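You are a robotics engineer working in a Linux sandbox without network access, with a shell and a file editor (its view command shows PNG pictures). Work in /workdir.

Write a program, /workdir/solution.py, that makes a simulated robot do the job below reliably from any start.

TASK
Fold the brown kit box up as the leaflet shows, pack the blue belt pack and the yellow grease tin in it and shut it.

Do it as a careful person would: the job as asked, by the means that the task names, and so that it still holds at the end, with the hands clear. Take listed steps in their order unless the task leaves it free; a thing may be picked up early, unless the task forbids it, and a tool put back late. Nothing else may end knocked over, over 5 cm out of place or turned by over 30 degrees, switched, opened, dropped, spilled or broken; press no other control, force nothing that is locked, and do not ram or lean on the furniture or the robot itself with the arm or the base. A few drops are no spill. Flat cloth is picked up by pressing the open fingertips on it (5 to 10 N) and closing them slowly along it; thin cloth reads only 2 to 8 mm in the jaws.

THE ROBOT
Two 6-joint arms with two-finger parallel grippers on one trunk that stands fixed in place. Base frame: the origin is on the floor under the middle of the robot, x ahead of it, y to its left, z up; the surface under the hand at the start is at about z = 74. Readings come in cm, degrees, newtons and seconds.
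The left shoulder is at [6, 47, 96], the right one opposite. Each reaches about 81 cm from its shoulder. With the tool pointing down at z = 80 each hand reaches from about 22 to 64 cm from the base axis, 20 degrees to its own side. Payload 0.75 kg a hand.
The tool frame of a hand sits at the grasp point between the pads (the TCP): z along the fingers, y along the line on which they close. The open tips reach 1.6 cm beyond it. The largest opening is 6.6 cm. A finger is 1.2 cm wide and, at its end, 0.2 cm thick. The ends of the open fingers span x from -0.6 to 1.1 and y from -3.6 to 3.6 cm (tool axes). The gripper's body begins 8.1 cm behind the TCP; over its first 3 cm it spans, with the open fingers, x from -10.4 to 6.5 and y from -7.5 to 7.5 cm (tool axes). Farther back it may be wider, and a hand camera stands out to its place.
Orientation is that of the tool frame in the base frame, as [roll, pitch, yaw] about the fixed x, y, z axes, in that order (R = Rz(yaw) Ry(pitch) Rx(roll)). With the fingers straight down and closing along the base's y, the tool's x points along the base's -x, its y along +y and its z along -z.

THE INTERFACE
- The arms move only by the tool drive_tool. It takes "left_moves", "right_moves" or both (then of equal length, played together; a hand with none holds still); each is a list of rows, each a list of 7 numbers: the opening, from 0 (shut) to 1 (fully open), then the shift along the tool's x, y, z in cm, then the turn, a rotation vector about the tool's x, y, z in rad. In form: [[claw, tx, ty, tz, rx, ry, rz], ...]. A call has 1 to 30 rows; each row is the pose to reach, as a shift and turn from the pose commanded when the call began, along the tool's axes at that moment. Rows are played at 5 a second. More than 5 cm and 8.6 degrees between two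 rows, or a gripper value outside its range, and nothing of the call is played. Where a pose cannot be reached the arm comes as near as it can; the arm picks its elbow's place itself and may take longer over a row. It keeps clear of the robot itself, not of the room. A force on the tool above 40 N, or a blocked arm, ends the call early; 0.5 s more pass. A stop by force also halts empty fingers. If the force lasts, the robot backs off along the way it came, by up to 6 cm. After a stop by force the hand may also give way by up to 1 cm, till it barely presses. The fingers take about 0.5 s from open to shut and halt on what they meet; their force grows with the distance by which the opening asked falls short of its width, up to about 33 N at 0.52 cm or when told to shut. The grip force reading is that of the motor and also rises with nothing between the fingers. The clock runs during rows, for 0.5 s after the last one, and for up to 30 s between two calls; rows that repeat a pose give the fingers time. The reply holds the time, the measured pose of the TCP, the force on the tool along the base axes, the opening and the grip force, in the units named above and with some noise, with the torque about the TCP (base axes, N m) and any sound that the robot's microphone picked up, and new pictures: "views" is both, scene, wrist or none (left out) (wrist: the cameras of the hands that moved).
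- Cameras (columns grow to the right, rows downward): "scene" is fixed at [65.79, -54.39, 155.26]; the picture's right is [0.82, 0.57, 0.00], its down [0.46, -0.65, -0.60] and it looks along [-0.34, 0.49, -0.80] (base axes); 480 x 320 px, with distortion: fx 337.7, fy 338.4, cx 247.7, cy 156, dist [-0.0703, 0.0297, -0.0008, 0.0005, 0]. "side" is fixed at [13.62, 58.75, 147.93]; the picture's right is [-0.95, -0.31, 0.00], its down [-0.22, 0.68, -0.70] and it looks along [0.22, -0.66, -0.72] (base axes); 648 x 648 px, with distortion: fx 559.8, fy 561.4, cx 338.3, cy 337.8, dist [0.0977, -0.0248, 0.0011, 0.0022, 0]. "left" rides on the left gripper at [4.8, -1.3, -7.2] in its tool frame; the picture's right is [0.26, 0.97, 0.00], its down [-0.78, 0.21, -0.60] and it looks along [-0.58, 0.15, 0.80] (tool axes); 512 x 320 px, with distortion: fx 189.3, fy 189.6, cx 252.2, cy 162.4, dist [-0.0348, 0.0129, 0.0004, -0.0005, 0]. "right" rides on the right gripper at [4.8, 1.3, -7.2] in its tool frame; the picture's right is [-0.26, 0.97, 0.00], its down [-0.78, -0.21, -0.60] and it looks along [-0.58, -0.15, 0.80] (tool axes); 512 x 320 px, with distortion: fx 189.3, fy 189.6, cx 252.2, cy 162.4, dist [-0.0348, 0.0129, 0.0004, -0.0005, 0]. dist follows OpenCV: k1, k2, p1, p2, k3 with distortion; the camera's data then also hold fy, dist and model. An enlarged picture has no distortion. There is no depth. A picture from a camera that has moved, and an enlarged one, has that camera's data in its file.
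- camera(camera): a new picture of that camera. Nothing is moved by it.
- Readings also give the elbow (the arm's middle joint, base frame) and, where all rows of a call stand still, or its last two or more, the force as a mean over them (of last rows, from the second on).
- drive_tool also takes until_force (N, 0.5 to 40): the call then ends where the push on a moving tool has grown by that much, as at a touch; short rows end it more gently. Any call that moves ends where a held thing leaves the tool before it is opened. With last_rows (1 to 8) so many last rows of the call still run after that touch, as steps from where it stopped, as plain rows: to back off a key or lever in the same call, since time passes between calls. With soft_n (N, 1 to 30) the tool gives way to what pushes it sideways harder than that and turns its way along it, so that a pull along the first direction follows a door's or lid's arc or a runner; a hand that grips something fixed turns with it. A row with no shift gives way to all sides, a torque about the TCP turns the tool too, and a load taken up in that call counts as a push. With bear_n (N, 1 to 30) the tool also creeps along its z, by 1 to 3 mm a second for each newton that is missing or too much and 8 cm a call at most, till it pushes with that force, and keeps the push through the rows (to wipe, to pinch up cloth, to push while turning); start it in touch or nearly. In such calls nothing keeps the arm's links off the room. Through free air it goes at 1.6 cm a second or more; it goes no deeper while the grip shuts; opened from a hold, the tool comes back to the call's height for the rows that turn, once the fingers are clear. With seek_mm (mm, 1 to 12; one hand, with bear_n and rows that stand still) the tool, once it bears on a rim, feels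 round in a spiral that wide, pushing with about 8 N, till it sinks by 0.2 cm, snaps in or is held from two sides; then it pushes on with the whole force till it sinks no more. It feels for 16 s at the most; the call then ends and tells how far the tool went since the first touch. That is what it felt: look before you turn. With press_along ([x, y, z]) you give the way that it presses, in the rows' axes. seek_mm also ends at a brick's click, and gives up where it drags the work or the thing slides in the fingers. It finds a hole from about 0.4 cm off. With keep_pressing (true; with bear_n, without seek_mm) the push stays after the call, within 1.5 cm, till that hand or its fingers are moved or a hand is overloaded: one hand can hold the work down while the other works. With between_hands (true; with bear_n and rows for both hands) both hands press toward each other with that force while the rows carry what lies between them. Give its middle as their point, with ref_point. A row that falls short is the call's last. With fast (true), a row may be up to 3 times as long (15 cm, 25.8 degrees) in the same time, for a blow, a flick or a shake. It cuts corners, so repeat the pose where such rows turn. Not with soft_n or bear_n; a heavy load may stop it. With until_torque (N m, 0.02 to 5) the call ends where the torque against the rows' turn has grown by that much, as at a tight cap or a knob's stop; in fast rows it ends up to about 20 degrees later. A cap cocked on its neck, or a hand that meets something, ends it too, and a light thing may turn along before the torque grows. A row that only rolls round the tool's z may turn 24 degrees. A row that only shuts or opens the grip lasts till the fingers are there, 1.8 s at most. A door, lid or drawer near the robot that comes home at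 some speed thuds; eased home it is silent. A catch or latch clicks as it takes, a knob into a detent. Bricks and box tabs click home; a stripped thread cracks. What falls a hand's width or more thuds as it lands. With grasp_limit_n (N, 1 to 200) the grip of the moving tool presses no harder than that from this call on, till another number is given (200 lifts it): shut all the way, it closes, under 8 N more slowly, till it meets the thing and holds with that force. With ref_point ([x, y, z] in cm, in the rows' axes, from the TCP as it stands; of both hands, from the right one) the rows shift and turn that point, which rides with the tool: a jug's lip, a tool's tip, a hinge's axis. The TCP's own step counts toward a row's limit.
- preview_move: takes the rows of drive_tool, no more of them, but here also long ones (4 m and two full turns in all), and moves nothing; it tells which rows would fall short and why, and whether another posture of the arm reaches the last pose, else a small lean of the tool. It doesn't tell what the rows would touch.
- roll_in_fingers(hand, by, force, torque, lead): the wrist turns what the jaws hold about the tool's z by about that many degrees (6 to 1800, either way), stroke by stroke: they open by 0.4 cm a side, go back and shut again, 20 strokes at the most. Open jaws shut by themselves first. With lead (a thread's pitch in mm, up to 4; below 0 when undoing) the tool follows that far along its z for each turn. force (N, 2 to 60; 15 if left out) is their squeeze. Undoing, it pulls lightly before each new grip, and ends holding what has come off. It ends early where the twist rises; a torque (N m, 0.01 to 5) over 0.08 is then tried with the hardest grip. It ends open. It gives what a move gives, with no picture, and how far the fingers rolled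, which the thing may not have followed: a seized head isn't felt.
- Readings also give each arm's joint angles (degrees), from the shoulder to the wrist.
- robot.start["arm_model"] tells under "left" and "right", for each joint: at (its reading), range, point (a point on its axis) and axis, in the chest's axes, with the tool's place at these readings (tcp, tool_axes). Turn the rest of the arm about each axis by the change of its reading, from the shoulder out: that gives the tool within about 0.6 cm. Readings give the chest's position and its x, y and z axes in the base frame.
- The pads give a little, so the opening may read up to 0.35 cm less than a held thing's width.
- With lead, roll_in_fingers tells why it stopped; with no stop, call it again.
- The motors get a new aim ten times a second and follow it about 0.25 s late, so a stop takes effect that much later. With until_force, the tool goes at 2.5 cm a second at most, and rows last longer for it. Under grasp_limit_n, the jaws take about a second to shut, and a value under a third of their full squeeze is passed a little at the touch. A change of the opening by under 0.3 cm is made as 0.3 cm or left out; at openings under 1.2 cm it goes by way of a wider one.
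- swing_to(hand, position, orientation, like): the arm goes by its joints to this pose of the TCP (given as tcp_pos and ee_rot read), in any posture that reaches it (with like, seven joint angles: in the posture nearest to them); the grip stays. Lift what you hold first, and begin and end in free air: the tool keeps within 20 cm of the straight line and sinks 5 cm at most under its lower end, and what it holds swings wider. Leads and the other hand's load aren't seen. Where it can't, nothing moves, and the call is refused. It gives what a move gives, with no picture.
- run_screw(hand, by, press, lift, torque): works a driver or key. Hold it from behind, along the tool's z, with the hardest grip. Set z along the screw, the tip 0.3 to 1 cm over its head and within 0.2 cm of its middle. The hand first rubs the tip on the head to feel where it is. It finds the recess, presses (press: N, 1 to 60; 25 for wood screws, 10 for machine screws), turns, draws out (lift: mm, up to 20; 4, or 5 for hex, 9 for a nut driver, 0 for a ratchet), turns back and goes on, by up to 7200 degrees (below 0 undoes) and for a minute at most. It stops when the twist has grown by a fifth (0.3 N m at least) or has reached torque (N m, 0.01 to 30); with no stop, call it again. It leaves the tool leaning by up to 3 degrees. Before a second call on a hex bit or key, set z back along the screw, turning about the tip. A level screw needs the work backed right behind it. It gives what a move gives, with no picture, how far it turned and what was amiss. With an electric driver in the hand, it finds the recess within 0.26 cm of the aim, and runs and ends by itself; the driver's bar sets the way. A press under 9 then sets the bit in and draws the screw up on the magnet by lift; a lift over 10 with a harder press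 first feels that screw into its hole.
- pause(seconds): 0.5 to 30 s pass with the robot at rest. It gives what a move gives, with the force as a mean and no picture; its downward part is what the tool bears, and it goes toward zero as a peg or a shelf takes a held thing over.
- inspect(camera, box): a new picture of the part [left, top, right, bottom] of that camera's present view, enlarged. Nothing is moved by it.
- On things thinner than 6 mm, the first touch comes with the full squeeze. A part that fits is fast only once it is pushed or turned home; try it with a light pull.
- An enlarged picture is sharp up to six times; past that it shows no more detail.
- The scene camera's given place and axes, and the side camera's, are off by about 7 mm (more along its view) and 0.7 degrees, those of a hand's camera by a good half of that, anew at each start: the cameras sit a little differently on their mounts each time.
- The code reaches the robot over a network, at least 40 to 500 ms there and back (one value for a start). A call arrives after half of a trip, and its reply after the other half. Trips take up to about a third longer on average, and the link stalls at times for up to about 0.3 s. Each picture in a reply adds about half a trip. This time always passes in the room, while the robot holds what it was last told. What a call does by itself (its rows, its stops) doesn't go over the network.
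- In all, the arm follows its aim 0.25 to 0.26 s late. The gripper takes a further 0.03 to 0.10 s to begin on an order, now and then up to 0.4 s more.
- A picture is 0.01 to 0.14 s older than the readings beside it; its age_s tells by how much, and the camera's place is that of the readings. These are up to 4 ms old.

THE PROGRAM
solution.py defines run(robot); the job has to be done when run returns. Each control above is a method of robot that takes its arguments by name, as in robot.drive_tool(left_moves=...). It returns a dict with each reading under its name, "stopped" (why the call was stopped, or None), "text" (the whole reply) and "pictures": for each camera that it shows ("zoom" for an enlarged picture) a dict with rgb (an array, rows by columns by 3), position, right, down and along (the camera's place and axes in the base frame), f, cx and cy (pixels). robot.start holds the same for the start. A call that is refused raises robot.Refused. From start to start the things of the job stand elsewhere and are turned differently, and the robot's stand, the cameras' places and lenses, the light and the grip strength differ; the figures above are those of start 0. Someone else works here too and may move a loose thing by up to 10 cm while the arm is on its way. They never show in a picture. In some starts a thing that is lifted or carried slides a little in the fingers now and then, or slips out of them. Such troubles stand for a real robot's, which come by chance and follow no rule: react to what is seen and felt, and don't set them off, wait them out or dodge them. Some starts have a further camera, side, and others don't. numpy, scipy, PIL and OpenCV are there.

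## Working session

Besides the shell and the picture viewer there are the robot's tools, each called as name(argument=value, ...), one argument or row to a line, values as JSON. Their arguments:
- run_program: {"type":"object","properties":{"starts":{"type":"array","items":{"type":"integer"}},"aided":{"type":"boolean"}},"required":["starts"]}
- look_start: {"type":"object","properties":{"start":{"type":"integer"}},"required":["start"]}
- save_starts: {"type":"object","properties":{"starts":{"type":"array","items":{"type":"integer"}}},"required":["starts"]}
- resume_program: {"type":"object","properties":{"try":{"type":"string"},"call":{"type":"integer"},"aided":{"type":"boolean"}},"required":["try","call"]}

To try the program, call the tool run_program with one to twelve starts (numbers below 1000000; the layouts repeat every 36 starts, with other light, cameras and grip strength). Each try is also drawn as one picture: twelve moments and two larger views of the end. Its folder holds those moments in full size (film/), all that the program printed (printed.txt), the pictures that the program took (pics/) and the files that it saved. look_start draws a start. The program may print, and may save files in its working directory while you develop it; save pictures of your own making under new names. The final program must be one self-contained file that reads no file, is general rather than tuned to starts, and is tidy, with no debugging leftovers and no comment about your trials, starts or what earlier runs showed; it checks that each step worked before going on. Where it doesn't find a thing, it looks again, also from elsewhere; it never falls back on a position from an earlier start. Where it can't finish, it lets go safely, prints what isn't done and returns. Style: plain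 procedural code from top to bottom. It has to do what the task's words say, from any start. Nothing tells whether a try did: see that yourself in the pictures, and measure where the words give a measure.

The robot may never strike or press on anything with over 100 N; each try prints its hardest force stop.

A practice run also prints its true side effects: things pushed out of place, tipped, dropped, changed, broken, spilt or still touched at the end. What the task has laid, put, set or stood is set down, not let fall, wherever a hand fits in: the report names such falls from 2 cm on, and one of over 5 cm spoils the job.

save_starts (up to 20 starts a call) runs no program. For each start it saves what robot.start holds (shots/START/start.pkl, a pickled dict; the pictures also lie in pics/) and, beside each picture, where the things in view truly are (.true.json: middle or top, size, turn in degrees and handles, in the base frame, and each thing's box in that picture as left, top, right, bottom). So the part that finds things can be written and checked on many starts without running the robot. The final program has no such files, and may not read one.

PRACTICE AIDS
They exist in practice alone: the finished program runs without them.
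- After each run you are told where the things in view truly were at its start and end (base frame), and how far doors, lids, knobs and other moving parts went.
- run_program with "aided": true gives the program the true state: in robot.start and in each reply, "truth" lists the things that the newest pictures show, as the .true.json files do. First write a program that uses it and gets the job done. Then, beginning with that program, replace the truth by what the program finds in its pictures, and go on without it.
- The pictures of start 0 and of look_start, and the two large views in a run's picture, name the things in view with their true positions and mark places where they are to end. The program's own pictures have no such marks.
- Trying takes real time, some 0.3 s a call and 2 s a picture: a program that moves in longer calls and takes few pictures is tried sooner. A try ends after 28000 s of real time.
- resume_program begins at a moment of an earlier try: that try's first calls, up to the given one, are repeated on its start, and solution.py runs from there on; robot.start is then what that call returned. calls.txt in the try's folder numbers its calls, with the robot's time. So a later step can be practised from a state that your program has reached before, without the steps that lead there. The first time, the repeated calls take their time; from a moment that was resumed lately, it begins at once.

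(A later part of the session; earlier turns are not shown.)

```bash
cd /workdir; ls; wc -l src/*.py; cat src/i_fold.py
```

```text
__pycache__
dev
lg.sh
mk.sh
old
pics
rs.py
runs
shots
sn.sh
solution.py
src
start0
tx.sh
v
  138 src/a_base.py
   93 src/b_box.py
  127 src/c_move.py
  177 src/d_room.py
  335 src/e_see.py
  245 src/f_look.py
  165 src/g_plan.py
  105 src/h_shift.py
  289 src/i_fold.py
  116 src/j_pack.py
  124 src/k_lid.py
  115 src/l_run.py
 2029 total

# ---------------------------------------------------------------- raising walls, wings and the flap

PRISE_FORCE, PRESS_FORCE = 12, 30
SKEWS = (0, 12, -12, 24, -24, 36, -36, 46, -46)
# For each kind of panel: how far it is bent, with what force at the most, and the angle at which it then rests.
FOLDS = {"side": (170, 22, 90), "wing": (172, 15, 92), "flap": (136, 9, 75), "top": (120, 0, 0)}


def along_edge(out, skew, side, lean):
    """Axes for a hand whose fingers close across an edge, with the finger on one side outermost:
    tilted along the edge by skew, and outward by lean."""
    skew, lean = np.radians([skew, lean])
    down = -np.sin(lean) * out - np.cos(lean) * UP
    return frame(np.cos(skew) * down + np.sin(skew) * vec(-out[1], out[0], 0),
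                 side * (np.cos(lean) * out - np.sin(lean) * UP))


def spoke(out, angle):
    return out * np.cos(np.radians(angle)) + UP * np.sin(np.radians(angle))


def hinge(name):
    """The foot of a crease's middle, the way out from it, and how far out the edge lies that it is lifted by."""
    panel = PANELS["inner" if name == "top" else name]
    return panel.pivot * (1, 1, 0), panel.out, ((panel.outline - panel.pivot[:2]) @ panel.out[:2]).max()


def prise_stops(name, shift, R, side):
    """The outer finger comes down on the table and slides against a flat panel's edge."""
    root, out, width = hinge(name)
    root = root + shift * PANELS[name].axis + UP * tip_drop(R)
    return [stop(root + out * (width + 0.8) + 0.3 * UP, R, 1, side, bends={}),
            stop(root + out * (width + 0.8), R, 1, side, -2.5 * UP),
            stop(root + out * width, R, 1, side, -6 * out - 2 * UP),
            stop(root + width * spoke(out, 20), R, 1, side, -PRISE_FORCE * out, {name: 20}),
            stop(root + width * spoke(out, 60), R, 1, side, bends={name: 60})]


def crease_stops(name, shift, R, side):
    """The outer finger gets under a lifted panel and turns it well past upright, since card springs back."""
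    def at(radius, angle, rise, push=(0, 0, 0), bends=None):
        return stop(root + radius * spoke(out, angle) + UP * rise, R, 1, side, push, bends)

    (root, out, width), most = hinge(name), FOLDS[kind(name)][0]
    root = root + shift * PANELS[name].axis + UP * tip_drop(R)
    stops = [at(width + 0.9, 0, 0.35, bends={name: 20})]
    stops += [at(width, a, -1.4, -3 * out, {name: a} if a == 90 else None) for a in range(20, 91, 14)]
    stops += [at(width - np.interp(a, (105, 135), (1.6, 0.8)), a, 0.6 * np.sin(np.radians(a - 90)), a / 30 * spoke(out, a + 90),
                 {name: a} if a == most else None) for a in np.linspace(90, most, 6)[1:]]
    return stops + [at(width, most - 25, 0.6), at(width, min(115, most - 25), 2.2, bends={name: 90})]


def panel_job(name, state):
    out = PANELS[name].out
    shifts = -out[0] * vec(1, 3) if name in WINGS else (0, -3, 3)
    ways = [(abs(skew) / 90 + abs(shift) / 15 + (lean > 7) * 0.15 + (second != 10) * 0.2,
             prise_stops(name, shift, along_edge(out, skew, side, lean), side)
             + crease_stops(name, shift, along_edge(out, skew, side, second), side))
            for shift, skew, side, (lean, second) in product(shifts, SKEWS, (1, -1), ((7, 10), (7, 0), (14, 10), (14, 22)))]
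    places = LID_PLACES if "lid" in chain(name) else FLOOR_PLACES
    return make_job(name, ways, holds_on(places), state)


def prise_once(hand, name, stops, top):
    """Press a fingertip against a panel's edge and lift it by friction; tell how high it got."""
    (_, out, width), R, side, holder = hinge(name), stops[0].R, stops[0].side, OTHER[hand]

    def at(angle, facing, lift):
        press = PRISE_FORCE * np.interp(facing, (45, 75), (1, 0.3))
        return stop(root + width * spoke(out, angle), R, 1, side,
                    lift * spoke(out, facing + 90) - press * spoke(out, 0.9 * facing))

    play({hand: line(hand, [in_world(s) for s in stops[:2]], 0.5)}, rest=0)
    play({hand: line(hand, [in_world(stops[2])], 0.5), holder: bearing(holder, 3 * out)})
    start, held = tip_at(hand, side) - width * out, tip_at(holder)
    root, angle = start, 0
    arc = [at(0, 0, -1)] + [at(a, a, a / 4) for a in (4, 8, 12)]
    for _ in range(9):
        counter = 0.75 * PRISE_FORCE * out * np.cos(np.radians(angle))
        play({hand: line(hand, [in_world(s) for s in arc], 0.6), holder: bearing(holder, counter)}, rest=0)
        here, root = tip_at(hand, side), start + out * np.clip((tip_at(holder) - held) @ out, -2, 0)
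        along, high = (here - root) @ out, here[2] - root[2]
        if np.hypot(along, high) < width - 1:
            break
        angle = np.degrees(np.arctan2(high, along))
        if angle > top - 4:
            break
        arc = [at(min(angle + ahead, top), angle + 0.7 * ahead, 3.5) for ahead in (5, 10, 15)]
    clear = stops[0].tip + 0.2 * out + UP * (high + 0.3)
    back = [in_world(stop(p, R, 1, side)) for p in (here + 0.3 * (clear - here), clear)]
    play({hand: line(hand, back), holder: bearing(holder)}, rest=0)
    return angle


def prise(plan, top):
    """Bring the hand to a panel's edge, and lift that if it lies flat; tell whether there is room under it."""
    lifted = sum(now.angles[name] for name in chain("inner" if plan.job.name == "top" else plan.job.name)) > 14
    approach(plan.hand, plan.stops[5 * lifted], 1.2)
    return lifted or any(prise_once(plan.hand, plan.job.name, plan.stops, top) > 0.65 * top for _ in range(3))


def push_home(hand, s, most, near=0.3):
    """Push harder, up to some force, till the finger has got near a stop; tell whether it has."""
    arm = now.arm[hand]
    for _ in range(8):
        short = s.tip - tip_at(hand, s.side)
        if length(short) < near or length(arm.push) > most:
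            break
        play({hand: [step(arm.q, arm.grip, arm.push + 4 * way(*short) / max(1, length(short)))]}, rest=1)
    return length(s.tip - tip_at(hand, s.side)) < near


def raise_panel(plan):
    """Lift a panel, crease it, and see how it stands."""
    hand, name = plan.hand, plan.job.name
    _, force, resting = FOLDS[kind(name)]
    if prise(plan, 56):
        follow(hand, plan.stops[5:-2], 0.7)
        push_home(hand, plan.stops[-3], force)
        follow(hand, plan.stops[-2:], rest=0)
        now.angles.update({name: resting, **ears_of(name, -38)})
    look_at_box(name)


# ---------------------------------------------------------------- turning the ears in

def ear_stops(name, first, side):
    """Take an ear between the pads and turn it round its crease. As card springs back, the hand then comes down
    astride the ear and the side wall, and squeezes the one against the other."""
    def radial(angle):
        return vec(-s * np.sin(np.radians(angle)), end * np.cos(np.radians(angle)), 0)

    def pinch(angle, width, rise=0, push=0, bends=None):
        heading = np.clip(angle, 10, 105)
        across = radial(heading + 90)
        tip = root + 3.9 * radial(angle) + 0.6 * radial(heading) + UP * rise
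        return stop(tip, frame(-UP, -side * across), width / OPENING, 0, push * across, bends)

    def astride(angle, rise=0, push=0, bends=None):
        tip = root + 3.8 * radial(angle) - 0.9 * radial(angle + 90) + (0.3 * s, 0, rise)
        width = np.interp(angle, (100, 120, 135), (11, 9.7, 9.4)) - s * tip[0]
        return stop(tip, square, width / OPENING, -side, push * radial(angle + 90), bends)

    _, s, end = name
    root, square = vec(9.15 * s, 7.32 * end, 2.9), frame(-UP, vec(side * s, 0, 0))
    stops = [pinch(first, 5.5, 3.5, bends={}), pinch(first, 5.5, bends={name: first}), pinch(max(first, 10), 0)]
    stops += [pinch(max(a, first), 0, 0, 1.5, {name: a} if a in (50, 115) else None) for a in (25, 50, 75, 100, 115)]
    stops += [pinch(90, 0), pinch(68, 0), pinch(68, 2), pinch(68, 2, 3.5, bends={name: 68}),
              astride(40, 3.5), astride(40)]
    stops += [astride(a, 0, (a - 60) / 20) for a in (70, 90, 105, 120, 135, 150)]
    squeeze = stop(root + (-0.7 * s, -3.5 * end, 0), square, 0, bends={name: 160, ("side", s): 90})
    return stops + [squeeze, astride(135), astride(110), astride(80), astride(80, 3.5, bends={name: 90})]


def ear_job(name, state):
    return make_job(name, [(0, ear_stops(name, state[name], side)) for side in (1, -1)], holds_on(FLOOR_PLACES), state)


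def turn_ear(plan):
    """Turn an ear in; unless the pads feel it both at first and at last, see where it is."""
    hand, name, stops = plan.hand, plan.job.name, plan.stops
    approach(hand, stops[0], 0.1)
    follow(hand, stops[:3], rest=3)
    felt = jaws(hand) > 0.08
    if felt:
        follow(hand, stops[3:20], rest=0)
        follow(hand, stops[20:21], rest=6, squeeze=8)
        felt = 0.6 < jaws(hand) < 2.8
        follow(hand, stops[21:], rest=0)
    else:
        follow(hand, stops[1::-1], rest=0)
    now.angles[name] = 90 if felt else 50
    look_at_box(None if felt else name)


# ---------------------------------------------------------------- the front wall and its roll

def lift_stops(R):
    """Pinch the upright inner wall, and carry it round the front wall's crease and part of the way back."""
    def at(angle, width, push=0, rise=0, bend=None):
        tip = vec(0, -7.66, 3.9 + rise + tip_drop(R)) + 5.3 * spoke(-BACK, angle)
        return stop(tip, R, width / OPENING, 0, push * spoke(-BACK, angle + 90), bend and rolled(angle, bend))

    return ([at(0, 0, bend=90)] + [at(a, 0, 3) for a in (15, 30, 45, 60, 75)]
            + [at(90, 0, 4, bend=5), at(72, 0), at(55, 0), at(55, 2), at(55, 2, rise=3.5, bend=40)])


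def lift_job(name, state):
    ways = [(abs(skew) / 90 + (lean > 7) * 0.15,
             prise_stops(name, 0, along_edge(-BACK, skew, side, lean), side)
             + crease_stops(name, 0, along_edge(-BACK, skew, side, 5), side)[:-2]
             + lift_stops(along_edge(-BACK, skew, side, 0)))
            for skew, side, lean in product(SKEWS, (1, -1), (7, 14))]
    return make_job(name, ways, holds_on(FLOOR_PLACES), {**state, "front": 0})


def lift_front(plan):
    """Raise the front wall by its inner wall, so that it stays up enough for fingers to get under it."""
    hand, lifting = plan.hand, plan.stops[-11:]
    if prise(plan, 72):
        follow(hand, plan.stops[5:-11] + lifting[:1], 0.7, rest=3)
        now.angles.update(rolled(0, 60))
        if jaws(hand) > 0.08:
            follow(hand, lifting[1:], 0.7, rest=0)
            now.angles.update(rolled(40, 42))
        else:
            follow(hand, [stop(lifting[0].tip + UP * rise, lifting[0].R, 0.3) for rise in (0, 4)], rest=0)
    look_at_box("front")


def roll_stops(state, x, skew, side):
    """Push the front wall upright by its top. While the outer finger keeps it so, the inner one rolls the inner
    wall over the ears; then the double wall is held loosely between the pads."""
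    def at(y, z, width, lean=0, push=(0, 0), bends=None):
        R = along_edge(-BACK, skew, side, lean)
        return stop((x, y, z + tip_drop(R)), R, width / OPENING, -side, (0, *push), bends)

    def at_top(front, off=0, bends=None):
        _, y, z = vec(0, -7.9 - off, -1) + 5.3 * spoke(-BACK, front)
        return at(y, max(z, 0.9), 0.5, 28, (0, 0) if off else 2 * spoke(-BACK, front + 110)[1:], bends)

    front, bend = (state["front"], state["top"] + state["inner"]) if state["front"] > 10 else (40, 40)
    stops = [at_top(front, 2.4, rolled(front, bend))] + [at_top(a) for a in np.linspace(front, 85, 4)]
    stops += [at(-8, 5.6, 2.4, 32, (2, 0)), at(-6.6, 6.3, 3.2, 32, (2, -1)), at(-4.7, 6, 4.3, 30, (1, -3), rolled(85, 95)),
              at(-4.4, 4.6, 4, 14, (-1, -3)), at(-4.8, 3.2, 3.5, 4, (-2, -2)), at(-5.3, 2.3, 3, 0, (-2, -1.5))]
    return stops + [at(-5.2, 0.8, 3, push=(0, -2)), at(-6.3, 0.7, 1.6, push=(-1, -2)),
                    at(-6.95, 0.7, 0.75, push=(0, -1), bends=rolled(90, 180)),
                    at(-6.3, 0.8, 2.2), at(-6.3, 7, 2.2, bends=rolled(90, 180))]


def roll_job(name, state):
    """While one hand holds the rolled wall, the other presses on its top, best with the fingertips across it."""
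    ways = [(abs(skew) / 60 + abs(x) / 20, roll_stops(state, x, skew, side))
            for x, skew, side in product((0, 4, -4), SKEWS[:5], (1, -1))]
    job = make_job(name, ways, holds_on(FLOOR_PLACES), state)
    presses = [(0.3 * np.arccos(-R[2, 2]) + R[1, 2] ** 2 + 0.5 * (1 - abs(R[1, 0])),
                [stop((x, -6.95, 5.7 + tip_drop(R)), R, 0, 0, -PRESS_FORCE * UP, {})])
               for x in (-7, -4, 4, 7) for R in HOLDING]
    shut = {**state, **rolled(90, 180)}
    job.helps.append((bundle(presses, [(raised(card_points(shut)), raised(card_points(shut, ["front", *SIDES])))]), [2, 3]))
    return job


def press_tabs(plan):
    """Press on the rolled wall's top with the other hand, here and there across it, and try the jaws at several
    widths till the tabs find their slots. The press stays on till the first hand has left."""
    hand, presser, press = plan.hand, OTHER[plan.hand], plan.helps[1][0]
    let_go(presser)
    approach(presser, press)
    aside = tip_at(hand, plan.stops[13].side)[1] - plan.stops[13].tip[1]
    for shift in (0, 0.7, -0.7):
        tip = press.tip + (aside + shift) * BACK
        follow(presser, [stop(tip + 1.2 * UP, press.R, 0), stop(tip, press.R, 0, 0, -5 * UP)], 0.5)
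        if tip_at(presser)[2] > tip[2] - 0.6:
            follow(presser, [stop(tip, press.R, 0, 0, press.push)], rest=2)
            for width in (1.1, 0.6, 1.1, 0.45, 1.1, 0.7, 1.2, 0, 1.1, 0.6):
                if now.clicks < 2 and tip_at(presser)[2] > tip[2] - 1.2:
                    play({hand: [step(now.arm[hand].q, width / OPENING)]}, rest=3)
        if now.clicks >= 2:
            break
        follow(presser, [stop(tip + UP * rise, press.R, 0) for rise in (0, 1.2)], rest=0)
    follow(hand, plan.stops[14:], rest=0)
    follow(presser, [stop(tip + UP * rise, press.R, 0) for rise in (0.6, 2.5)], rest=0)


def lock_front(plan):
    """Push the front wall upright and roll the inner wall in; it is locked when both tabs click home."""
    hand, stops = plan.hand, plan.stops
    now.clicks = 0
    approach(hand, stops[0], 0.1)
    follow(hand, stops[:7], 0.7)
    for k in range(7, 12):
        follow(hand, stops[k:k + 1], 0.7)
        if tip_at(hand, stops[k].side)[2] > stops[k].tip[2] + 2.2:
            follow(hand, stops[k - 1:4:-1] + [stop(stops[5].tip + 4 * (UP - BACK), stops[5].R, 0.3)], rest=0)
            now.angles.update(rolled(50, max(55, now.angles["top"] + now.angles["inner"])))
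            break
        push_home(hand, stops[k], 12, 0.8)
    else:
        follow(hand, stops[12:14], 0.7, rest=3)
        now.angles.update(rolled(90, 180))
        press_tabs(plan)
        now.angles.update(rolled(50, 110))
    if now.clicks >= 2:
        now.locked = [name for name in PANELS if kind(name) in ("front", "top", "inner", "side")]
        now.locked += [("ear", s, -1) for s in (1, -1)]
        now.angles.update(dict.fromkeys(now.locked, 90))
    look_at_box(None if now.locked else "front")
```

```bash
cd /workdir; cat src/a_base.py src/b_box.py
```

```text
"""Fold the kit box, pack the belt pack and the grease tin in it, and shut it.

Lengths are in cm. The box frame has its origin under the middle of the box's
floor, x toward the right side wall, y toward the lid and z up.
"""
import re
from itertools import product
from types import SimpleNamespace

import cv2
import numpy as np
from scipy.ndimage import map_coordinates, maximum_filter
from scipy.optimize import least_squares
from scipy.spatial import cKDTree
from scipy.spatial.distance import cdist
from scipy.spatial.transform import Rotation

TABLE = 74.0
HANDS = ("left", "right")
SIGN = {"left": -1, "right": 1}
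OTHER = {"left": "right", "right": "left"}
BACK, UP = np.eye(3)[1:]

now = SimpleNamespace()  # all that is known of the robot and the work


class Trouble(Exception):
    """A step that could not be done."""


# ---------------------------------------------------------------- small geometry

def vec(*values):
    return np.array(values, float)


def length(v):
    return np.linalg.norm(v, axis=-1)


def unit(v):
    return v / length(v)[..., None]


def turn(rotvec):
    return cv2.Rodrigues(np.asarray(rotvec, float))[0]


def rotvec_of(R):
    return Rotation.from_matrix(R).as_rotvec()


def rot_y(a):
    c, s, o = np.cos(a), np.sin(a), np.zeros(np.shape(a))
    return np.stack([c, o, s, o, o + 1, o, -s, o, c], -1).reshape(*o.shape, 3, 3)


def rot_z(a):
    c, s, o = np.cos(a), np.sin(a), np.zeros(np.shape(a))
    return np.stack([c, -s, o, s, c, o, o, o, o + 1], -1).reshape(*o.shape, 3, 3)


def frame(z, y):
    """Axes with this z, and y as near to the given one as can be."""
    x = unit(np.cross(y, z))
    return np.stack([x, np.cross(unit(z), x), unit(z)], -1)


def grid(*ranges):
    """Every combination of some values, one to a row."""
    return np.stack(np.meshgrid(*ranges, indexing="ij"), -1).reshape(-1, len(ranges)).astype(float)


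DOWN = frame(-UP, vec(0, 1, 0))  # the tool's axes with the fingers straight down


# ---------------------------------------------------------------- the arms' geometry

UPPER, BEND, FORE, HAND = 30.585, np.arctan2(5.955, 30), 30.0, 19.97
Q_LOW = np.radians([-175, -104, 2, -175, -105, -175])
Q_HIGH = np.radians([175, 70, 178, 175, 126, 175])
OPENING = 6.6
TIP = vec(0.25, 0, 1.6)  # the end of the shut fingers, in tool axes


def shoulder(hand):
    return vec(6, -47 * SIGN[hand], 96)


def links(hand, q):
    """The TCP, the tool's axes, and a point and an axis for each joint."""
    s, q = SIGN[hand], np.moveaxis(q, -1, 0)
    waist = rot_z(s * q[0])
    base = shoulder(hand) + 0 * waist[..., 2]
    elbow = base + (waist @ rot_y(q[1] + BEND))[..., 2] * UPPER
    fore = waist @ rot_y(q[1] + q[2])
    wrist = elbow + fore[..., 2] * FORE
    rolled = fore @ rot_z(s * q[3])
    R = rolled @ rot_y(q[4]) @ rot_z(s * q[5])
    points = [base, base, elbow, wrist, wrist, wrist]
    axes = [s * waist[..., 2], waist[..., 1], waist[..., 1], s * fore[..., 2], rolled[..., 1], s * R[..., 2]]
    return wrist + R[..., 2] * HAND, R, np.stack(points, -2), np.stack(axes, -2)


def forward(hand, q):
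    return links(hand, q)[:2]


def inverse(hand, p, R):
    """The joint angles for a pose, with the wrist bent down; they are NaN where it is out of reach."""
    s = SIGN[hand]
    w = p - R[..., 2] * HAND - shoulder(hand)
    d = length(w)
    d = np.where((d > 8) & (d < UPPER + FORE - 0.01), d, np.nan)
    waist = np.arctan2(w[..., 1], w[..., 0])
    lift = np.arccos(w[..., 2] / d) - np.arccos((UPPER ** 2 + d * d - FORE ** 2) / (2 * UPPER * d)) - BEND
    elbow = np.pi + BEND - np.arccos((UPPER ** 2 + FORE ** 2 - d * d) / (2 * UPPER * FORE))
    M = np.swapaxes(rot_z(waist) @ rot_y(lift + elbow), -1, -2) @ R
    return np.stack([s * waist, lift, elbow, s * np.arctan2(M[..., 1, 2], M[..., 0, 2]),
                     np.arccos(np.clip(M[..., 2, 2], -1, 1)), s * np.arctan2(M[..., 2, 1], -M[..., 2, 0])], -1)


def joint_torques(hand, q, force):
    """What a force (N) at the fingertips asks of each joint (N m)."""
    p, R, points, axes = links(hand, q)
    return np.sum(np.cross(axes, (p + R @ TIP)[..., None, :] - points) * force[..., None, :], -1) / 100


def weight_torques(hand, q):
    """What the arm's own weight puts on each joint (N m)."""
    _, R, points, axes = links(hand, q)
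    base, elbow, wrist = (points[..., i, :] for i in (0, 2, 3))
    masses = [(0.8, base + 0.7 * (elbow - base), 2), (0.8, elbow + 0.55 * (wrist - elbow), 3),
              (0.85, wrist + R @ vec(-1, 0, 8.5), 6)]
    return -0.0981 * sum(np.cross(axes, centre[..., None, :] - points)[..., 2] * mass * (np.arange(6) < carried_by)
                         for mass, centre, carried_by in masses)


# ---------------------------------------------------------------- the box's geometry

CARD = 0.3  # the card's thickness


def make_panels():
    """Each panel of the flat blank: what it hangs on, its crease, the way out from it, its outline."""
    panels = {}

    def add(name, parent, pivot, out, outline):
        outline = np.array(outline, float)
        if np.sum(outline[:, 0] * np.roll(outline[:, 1], -1) - outline[:, 1] * np.roll(outline[:, 0], -1)) < 0:
            outline = outline[::-1]
        panels[name] = SimpleNamespace(parent=parent, pivot=vec(*pivot, CARD / 2), out=vec(*out, 0),
                                       axis=vec(out[1], -out[0], 0), outline=outline)

    def strip(y0, x0, y1, x1):
        return [(x0, y0), (x1, y1), (-x1, y1), (-x0, y0)]

    add("floor", None, (0, 0), (0, 1), strip(-7.66, 9.15, 7.65, 9.15))
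    add("front", "floor", (0, -7.66), (0, -1), strip(-7.66, 9.25, -12.96, 9.25))
    add("top", "front", (0, -12.96), (0, -1), strip(-12.96, 8.9, -13.64, 8.9))
    add("inner", "top", (0, -13.64), (0, -1), strip(-13.64, 8.87, -18.85, 8.6))
    add("back", "floor", (0, 7.65), (0, 1), strip(7.65, 9.2, 12.96, 9.2))
    add("lid", "back", (0, 12.96), (0, 1), strip(12.96, 8.75, 27.25, 8.75))
    add("flap", "lid", (0, 27.25), (0, 1), strip(27.25, 8.25, 31.7, 7.05))
    ear = [(9.55, 7.32), (14.32, 7.32), (14.32, 11.27), (13.3, 13.25), (9.55, 13.25)]
    wing = [(8.7, 13.5), (9.65, 13.73), (10.53, 14.3), (11.43, 15.27), (12.38, 16.73), (13.25, 18.48),
            (13.25, 24.8), (8.7, 26.6)]
    for s in (1, -1):
        add(("side", s), "floor", (9.15 * s, 0), (s, 0),
            [(9.15 * s, -7.32), (14.5 * s, -7.32), (14.5 * s, 7.32), (9.15 * s, 7.32)])
        for end in (1, -1):
            add(("ear", s, end), ("side", s), (11.9 * s, 7.32 * end), (0, end), [(x * s, y * end) for x, y in ear])
        add(("wing", s), "lid", (8.7 * s, 20), (s, 0), [(x * s, y) for x, y in wing])
    return panels


PANELS = make_panels()
SIDES, WINGS = ([(name, s) for s in (1, -1)] for name in ("side", "wing"))
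EARS = [("ear", s, end) for s, end in product((1, -1), repeat=2)]


def kind(name):
    return name if isinstance(name, str) else name[0]


def chain(name):
    """A panel and all that it hangs on."""
    return [name] + chain(PANELS[name].parent) if name else []


def rolled(front, bend):
    """The creases of the front wall, with its inner wall bent over by so much in all."""
    return {"front": front, "top": bend / 2, "inner": bend / 2}


def ears_of(name, angle):
    return {ear: angle for ear in EARS if PANELS[ear].parent == name}


def placements(angles):
    """For each panel the turn and shift that take it from the flat blank to its folded place."""
    placed = {"floor": (np.eye(3), np.zeros(3))}
    for name, panel in PANELS.items():
        if panel.parent:
            R, t = placed[panel.parent]
            fold = turn(panel.axis * np.radians(angles[name]))
            placed[name] = R @ fold, t + R @ (panel.pivot - fold @ panel.pivot)
    return placed


def box_axes(pose=None):
    x, y, yaw = now.box if pose is None else pose
    return rot_z(yaw), vec(x, y, TABLE)


def world(x, y, z):
    """A point of the box frame in the base frame."""
    R, t = box_axes()
    return t + R @ vec(x, y, z)


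def way(x, y, z):
    """A direction of the box frame in the base frame."""
    return box_axes()[0] @ vec(x, y, z)


def in_box(p):
    R, t = box_axes()
    return (p - t) @ R
```

```bash
cd /workdir; cat src/c_move.py src/l_run.py; diff v/src_068/i_fold.py src/i_fold.py
```

```text
# ---------------------------------------------------------------- moving the arms

STIFFNESS = vec(100, 265, 227, 100, 95, 15)  # N m per rad
SAG = np.radians([0, 0.145, 0.17, 0.6, 1.0, 1.0])  # rad per N m of the arm's weight
STICK = np.radians([0.22, 0.75, 0.42, 0.15, 0.11, 0.33])  # how far friction holds each joint back


def read_joints(hand):
    """The motors' angles, taken from the TCP's reading since that has more digits."""
    r = now.reading
    rough = np.radians(np.delete(r[hand + "_joint angles"], 2))
    R = Rotation.from_euler("xyz", r[hand + "_ee_rot"], degrees=True).as_matrix()
    fine = inverse(hand, vec(*r[hand + "_tcp_pos"]), R)
    return fine if np.abs(fine - rough).max() < 0.005 else rough


def true_joints(hand):
    return read_joints(hand) + now.arm[hand].offset


def jaws(hand):
    return now.reading[hand + "_gripper_width"]


def tip_at(hand, side=0):
    """Where the end of the fingers is, in the box frame: their middle, or the finger on one side."""
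    p, R = forward(hand, true_joints(hand))
    return in_box(p + R @ (TIP + vec(0, side * jaws(hand) / 2, 0)))


def take_over(hand):
    """Start following an arm from where it rests; a swing on the spot makes its commanded pose known."""
    arm = now.arm[hand]
    q = read_joints(hand)
    p, R = forward(hand, q - SAG * weight_torques(hand, q))
    now.reading = now.robot.swing_to(hand=hand, position=p.tolist(),
                                     orientation=Rotation.from_matrix(R).as_euler("xyz", degrees=True).tolist())
    arm.commanded = p, R
    arm.q = true_joints(hand)
    arm.grip = min(1.0, jaws(hand) / (OPENING - 0.05))
    arm.drift = np.zeros(6)
    arm.push = np.zeros(3)


def step(q, grip, push=(0, 0, 0)):
    """One row of a path: joint angles, the opening (0 to 1) and a force to exert."""
    return SimpleNamespace(q=q, grip=grip, push=vec(*push))


def line(hand, poses, pace=1.0, start=None):
    """Rows along straight lines through poses: (TCP, axes, opening), or with a force as a fourth."""
    last = start or now.arm[hand]
    grip, push = last.grip, last.push
    p, R = forward(hand, last.q)
    path = []
    for p1, R1, grip1, *force in poses:
        push1 = force[0] if force else np.zeros(3)
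        swing = rotvec_of(R.T @ R1)
        n = int(max(length(p1 - p) / pace, np.degrees(length(swing)) / min(6, 5 * pace),
                    length(push1 - push) / 4, abs(grip1 - grip) / 0.3) - 1e-3) + 1
        ks = np.arange(1, n + 1) / n
        qs = inverse(hand, p + ks[:, None] * (p1 - p), np.array([R @ turn(k * swing) for k in ks]))
        if np.isnan(qs).any():
            raise Trouble("the %s hand can't reach" % hand)
        path += [step(q, grip + k * (grip1 - grip), push + k * (push1 - push)) for q, k in zip(qs, ks)]
        p, R, grip, push = p1, R1, grip1, push1
    return path


def glide(hand, q0, q1, grip):
    """Rows along a straight line in the joints."""
    p, R = forward(hand, np.linspace(q0, q1, 9))
    far = length(np.diff(p, axis=0)).max() * 8
    wide = length(rotvec_of(np.swapaxes(R[:-1], 1, 2) @ R[1:])).max() * 8
    n = int(max(far / 3.5, np.degrees(wide) / 7)) + 1
    return [step(q, grip) for q in np.linspace(q0, q1, n + 1)[1:]]


def aims(hand, path):
    """The poses to command so that the soft, sticking joints follow a path, and each joint's way of moving."""
    arm = now.arm[hand]
    q = np.array([row.q for row in path])
    load = joint_torques(hand, q, np.array([row.push for row in path])) / STIFFNESS
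    drifts = [arm.drift]
    for change in np.diff(np.vstack([arm.q, q]), axis=0):
        drifts.append(np.clip(drifts[-1] + change / np.radians(0.1), -1, 1))
    drifts = np.array(drifts[1:])
    return list(zip(*forward(hand, q - arm.offset - SAG * weight_torques(hand, q) + STICK * drifts + load), drifts))


def play(paths, rest=1, carrying=False, squeeze=200):
    """Play paths of one or both hands together; `rest` more rows let them settle."""
    count = max(len(path) for path in paths.values()) + rest
    paths = {hand: path + path[-1:] * (count - len(path)) for hand, path in paths.items()}
    wanted = {hand: aims(hand, path) for hand, path in paths.items()}
    rows = []
    before = {hand: now.arm[hand].commanded for hand in paths}
    for i in range(count):
        shifts = {h: (wanted[h][i][0] - before[h][0], rotvec_of(before[h][1].T @ wanted[h][i][1])) for h in paths}
        n = int(max(max(length(d) / 4.8, np.degrees(length(w)) / 8.3) for d, w in shifts.values())) + 1
        for k in np.arange(1, n + 1) / n:
            rows.append((i, {h: (before[h][0] + k * d, before[h][1] @ turn(k * w)) for h, (d, w) in shifts.items()}))
        before = rows[-1][1]
    for first in range(0, len(rows), 30):
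        part = rows[first:first + 30]
        moves = {}
        for hand, path in paths.items():
            p0, R0 = now.arm[hand].commanded
            moves[hand + "_moves"] = [[float(np.clip(path[i].grip, 0, 1)), *(R0.T @ (poses[hand][0] - p0)).tolist(),
                                       *rotvec_of(R0.T @ poses[hand][1]).tolist()] for i, poses in part]
        now.reading = now.robot.drive_tool(**moves, grasp_limit_n=squeeze, views="none")
        now.clicks += sum(said.count("click") for said in re.findall("heard:.*", now.reading["text"]))
        why = now.reading["stopped"] or "".join(re.findall("out of reach.*", now.reading["text"])[:1])
        if why:
            for hand in HANDS:
                take_over(hand)
            if carrying or "left the tool" not in why:  # card that slides between the fingers counts as held
                raise Trouble("a hand was " + why)
            i = part[min(int(re.search(r"\d+", why).group()), len(part)) - 1][0]
            return play({hand: path[i:] for hand, path in paths.items()}, 0, carrying, squeeze)
        i, poses = part[-1]
        for hand, path in paths.items():
            arm = now.arm[hand]
            arm.commanded, arm.drift = poses[hand], wanted[hand][i][2]
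            arm.q, arm.grip, arm.push = path[i].q, path[i].grip, path[i].push



# ---------------------------------------------------------------- the whole job

# For each kind of crease: how the work is planned, how it is done, and the angle that it leaves.
WORK = {"side": (panel_job, raise_panel, 88), "ear": (ear_job, turn_ear, 90), "top": (lift_job, lift_front, 42),
        "front": (roll_job, lock_front, 90), "wing": (panel_job, raise_panel, 90),
        "flap": (panel_job, raise_panel, 75), "lid": (lid_job, shut_lid, 90)}
LEAST = {"side": 85, "ear": 62, "top": 24, "wing": 84, "flap": 62}  # the least angles at which creases have to rest


def jobs_for(names, later=()):
    """Jobs for some creases as the card is now, and for later ones as it will be by then."""
    jobs = [WORK[kind(name)][0](name, now.angles) for name in names]
    state = {**now.angles, **{name: WORK[kind(name)][2] for name in names}}
    for name in later:
        jobs.append(WORK[kind(name)][0](name, state))
        state[name] = WORK[kind(name)][2]
    return jobs


def make_room(jobs):
    """Slide the box to where the next jobs are easier; loose things that bar every such place are set aside."""
    loose = [thing.name for thing in now.things if thing.name not in now.packed]
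    for aside in [[]] + [[name] for name in loose] + [loose]:
        best = best_pose(jobs, [thing for thing in now.things if thing.name in loose and thing.name not in aside])
        if best.pose is not None:
            break
    else:
        return
    swept = best.plan.swept.reshape(-1, 3)
    needed = [card_points() @ R.T + t for R, t in map(box_axes, np.linspace(now.box, best.pose, 4))]
    needed = np.vstack(needed + [swept[swept[:, 2] < TABLE + 5]])
    if all(set_aside(thing, needed) for thing in now.things if thing.name in aside):
        slide_box(best.pose)


def next_plan(names, later=()):
    """A plan for the easiest of some creases; the box is moved first if none of them is easy where it is."""
    for limit in (EASY, 1.5 * EASY, 3 * EASY, np.inf):
        jobs = jobs_for(names)
        plan = min((choose(job, now.box, now.things, limit) for job in jobs), key=lambda plan: plan.cost)
        if plan.hand:
            return plan
        if np.isfinite(limit):
            make_room(jobs_for(names, later))
    raise Trouble("there is no room to work on the %s" % kind(names[0]))


def still_open(names):
    """Which of some creases still want work; the front wall has to be lifted before it can be locked."""
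    if names == ["front"]:
        return [] if now.locked else ["top"] if now.angles["front"] < LEAST["top"] else names
    if names == ["lid"]:
        return [] if now.shut else now.angles["back"] < 8 and still_open(WINGS) or names
    return [name for name in names if now.angles[name] < LEAST[kind(name)]]


def fold(names, later=()):
    """Fold some creases, the easiest first, each till it is seen or felt to be done."""
    name, troubled, now.failed = names[0], False, []
    for _ in range(len(names) + 8):
        try:
            if troubled:
                look_at_box(name)
            troubled, left = False, still_open(names)
            if not left:
                return
            plan = next_plan(left, [crease for crease in later if crease not in left])
            name = plan.job.name
            now.failed.append(plan)
            if take_hold(plan):
                WORK[kind(name)][1](plan)
        except Trouble as trouble:
            print("Trying again, since", trouble)
            troubled = True
    if troubled or still_open(names):
        raise Trouble("the %s won't fold" % kind(name))


def pack_things():
    next_plan(["lid"])
    for hand in HANDS:
        let_go(hand)
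    for thing in now.things:
        pack(thing)


def run(robot):
    now.robot, now.reading = robot, robot.start
    now.arm = {hand: SimpleNamespace(offset=np.zeros(6), hold=None, load=0) for hand in HANDS}
    now.angles = dict.fromkeys(PANELS, 0.0)
    now.box, now.leaflet, now.things, now.packed = np.zeros(3), None, [], []
    now.locked, now.clicks, now.shut, now.failed = [], 0, False, []
    for hand in HANDS:
        note_camera(hand, robot.start["pictures"][hand])
        take_over(hand)
    steps = [("finding the blank and the things", survey),
             ("raising the sides", fold, SIDES, EARS + ["top", "front"]),
             ("turning the ears in", fold, EARS, ["top", "front"]),
             ("raising and locking the front wall", fold, ["front"], ["front"]),
             ("raising the lid's wings and flap", fold, WINGS + ["flap"], ["lid"]),
             ("packing", pack_things),
             ("shutting the lid", fold, ["lid"])]
    try:
        while steps:
            steps[0][1](*steps[0][2:])
            steps.pop(0)
        print("The box is folded, packed and shut.")
    except (Trouble, robot.Refused) as trouble:
        print("Stopped, since %s. Not done: %s." % (trouble, ", ".join(step[0] for step in steps)))
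    for hand in HANDS:
        try:
            retire(hand)
        except (Trouble, robot.Refused) as trouble:
            print("The %s hand stays where it is, since %s." % (hand, trouble))
7c7
< FOLDS = {"side": (170, 22, 90), "wing": (172, 15, 92), "flap": (132, 9, 72), "top": (120, 0, 0)}
---
> FOLDS = {"side": (170, 22, 90), "wing": (172, 15, 92), "flap": (136, 9, 75), "top": (120, 0, 0)}
213c213,214
<     """Roll the inner wall over the ears with one fingertip, and hold the double wall loosely between the pads."""
---
>     """Push the front wall upright by its top. While the outer finger keeps it so, the inner one rolls the inner
>     wall over the ears; then the double wall is held loosely between the pads."""
218,222c219,221
<     def on_wall(front, bend, radius=3.4, width=6, lean=24, off=0, checked=False):
<         normal = spoke(-BACK, front + bend + 90)
<         tip = vec(0, -7.66, 0) + 5.9 * spoke(-BACK, front) + radius * spoke(-BACK, front + bend) - (0.35 + off) * normal
<         return at(*tip[1:], width, lean, np.clip(bend / 30, 0, 3) * normal[1:] * (off == 0),
<                   rolled(front, bend) if checked else None)
---
>     def at_top(front, off=0, bends=None):
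>         _, y, z = vec(0, -7.9 - off, -1) + 5.3 * spoke(-BACK, front)
>         return at(y, max(z, 0.9), 0.5, 28, (0, 0) if off else 2 * spoke(-BACK, front + 110)[1:], bends)
225,228c224,226
<     stops = [on_wall(front, bend, off=1.8, checked=True)]
<     stops += [on_wall(*angles) for angles in np.linspace((front, bend), (82, max(bend, 60)), 4)]
<     stops += [on_wall(82, max(bend, 80)), on_wall(82, max(bend, 100), 3.6, checked=True), on_wall(85, 120, 3.9, 5.8, 12),
<               on_wall(88, 138, 4.1, 4.4, 4), on_wall(90, 152, 4.2, 3.2, 0)]
---
>     stops = [at_top(front, 2.4, rolled(front, bend))] + [at_top(a) for a in np.linspace(front, 85, 4)]
>     stops += [at(-8, 5.6, 2.4, 32, (2, 0)), at(-6.6, 6.3, 3.2, 32, (2, -1)), at(-4.7, 6, 4.3, 30, (1, -3), rolled(85, 95)),
>               at(-4.4, 4.6, 4, 14, (-1, -3)), at(-4.8, 3.2, 3.5, 4, (-2, -2)), at(-5.3, 2.3, 3, 0, (-2, -1.5))]
248,249c246,247
<     """Press on the rolled wall's top with the other hand, and try the jaws at several widths till the tabs
<     find their slots. The press stays on till the first hand has left."""
---
>     """Press on the rolled wall's top with the other hand, here and there across it, and try the jaws at several
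>     widths till the tabs find their slots. The press stays on till the first hand has left."""
253,261c251,264
<     follow(presser, [stop(press.tip, press.R, 0, 0, -4 * UP)], 0.5)
<     if tip_at(presser)[2] > press.tip[2] - 0.6:
<         follow(presser, [press], rest=2)
<         for width in (1.1, 0.6, 1.1, 0.45, 1.1, 0.7, 1.2, 0, 1.1, 0.55, 1.2):
<             play({hand: [step(now.arm[hand].q, width / OPENING)]}, rest=3)
<             if now.clicks >= 2:
<                 break
<     follow(hand, plan.stops[13:], rest=0)
<     follow(presser, [stop(press.tip + UP * rise, press.R, 0) for rise in (0, 2.5)], rest=0)
---
>     aside = tip_at(hand, plan.stops[13].side)[1] - plan.stops[13].tip[1]
>     for shift in (0, 0.7, -0.7):
>         tip = press.tip + (aside + shift) * BACK
>         follow(presser, [stop(tip + 1.2 * UP, press.R, 0), stop(tip, press.R, 0, 0, -5 * UP)], 0.5)
>         if tip_at(presser)[2] > tip[2] - 0.6:
>             follow(presser, [stop(tip, press.R, 0, 0, press.push)], rest=2)
>             for width in (1.1, 0.6, 1.1, 0.45, 1.1, 0.7, 1.2, 0, 1.1, 0.6):
>                 if now.clicks < 2 and tip_at(presser)[2] > tip[2] - 1.2:
>                     play({hand: [step(now.arm[hand].q, width / OPENING)]}, rest=3)
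>         if now.clicks >= 2:
>             break
>         follow(presser, [stop(tip + UP * rise, press.R, 0) for rise in (0, 1.2)], rest=0)
>     follow(hand, plan.stops[14:], rest=0)
>     follow(presser, [stop(tip + UP * rise, press.R, 0) for rise in (0.6, 2.5)], rest=0)
270c273
<     for k in (7, 8, 9, 10):
---
>     for k in range(7, 12):
272d274
<         push_home(hand, stops[k], 14, 0.8)
274c276
<             follow(hand, stops[k - 1::-1], rest=0)
---
>             follow(hand, stops[k - 1:4:-1] + [stop(stops[5].tip + 4 * (UP - BACK), stops[5].R, 0.3)], rest=0)
276a279
>         push_home(hand, stops[k], 12, 0.8)
278c281
<         follow(hand, stops[11:13], 0.7, rest=3)
---
>         follow(hand, stops[12:14], 0.7, rest=3)
```

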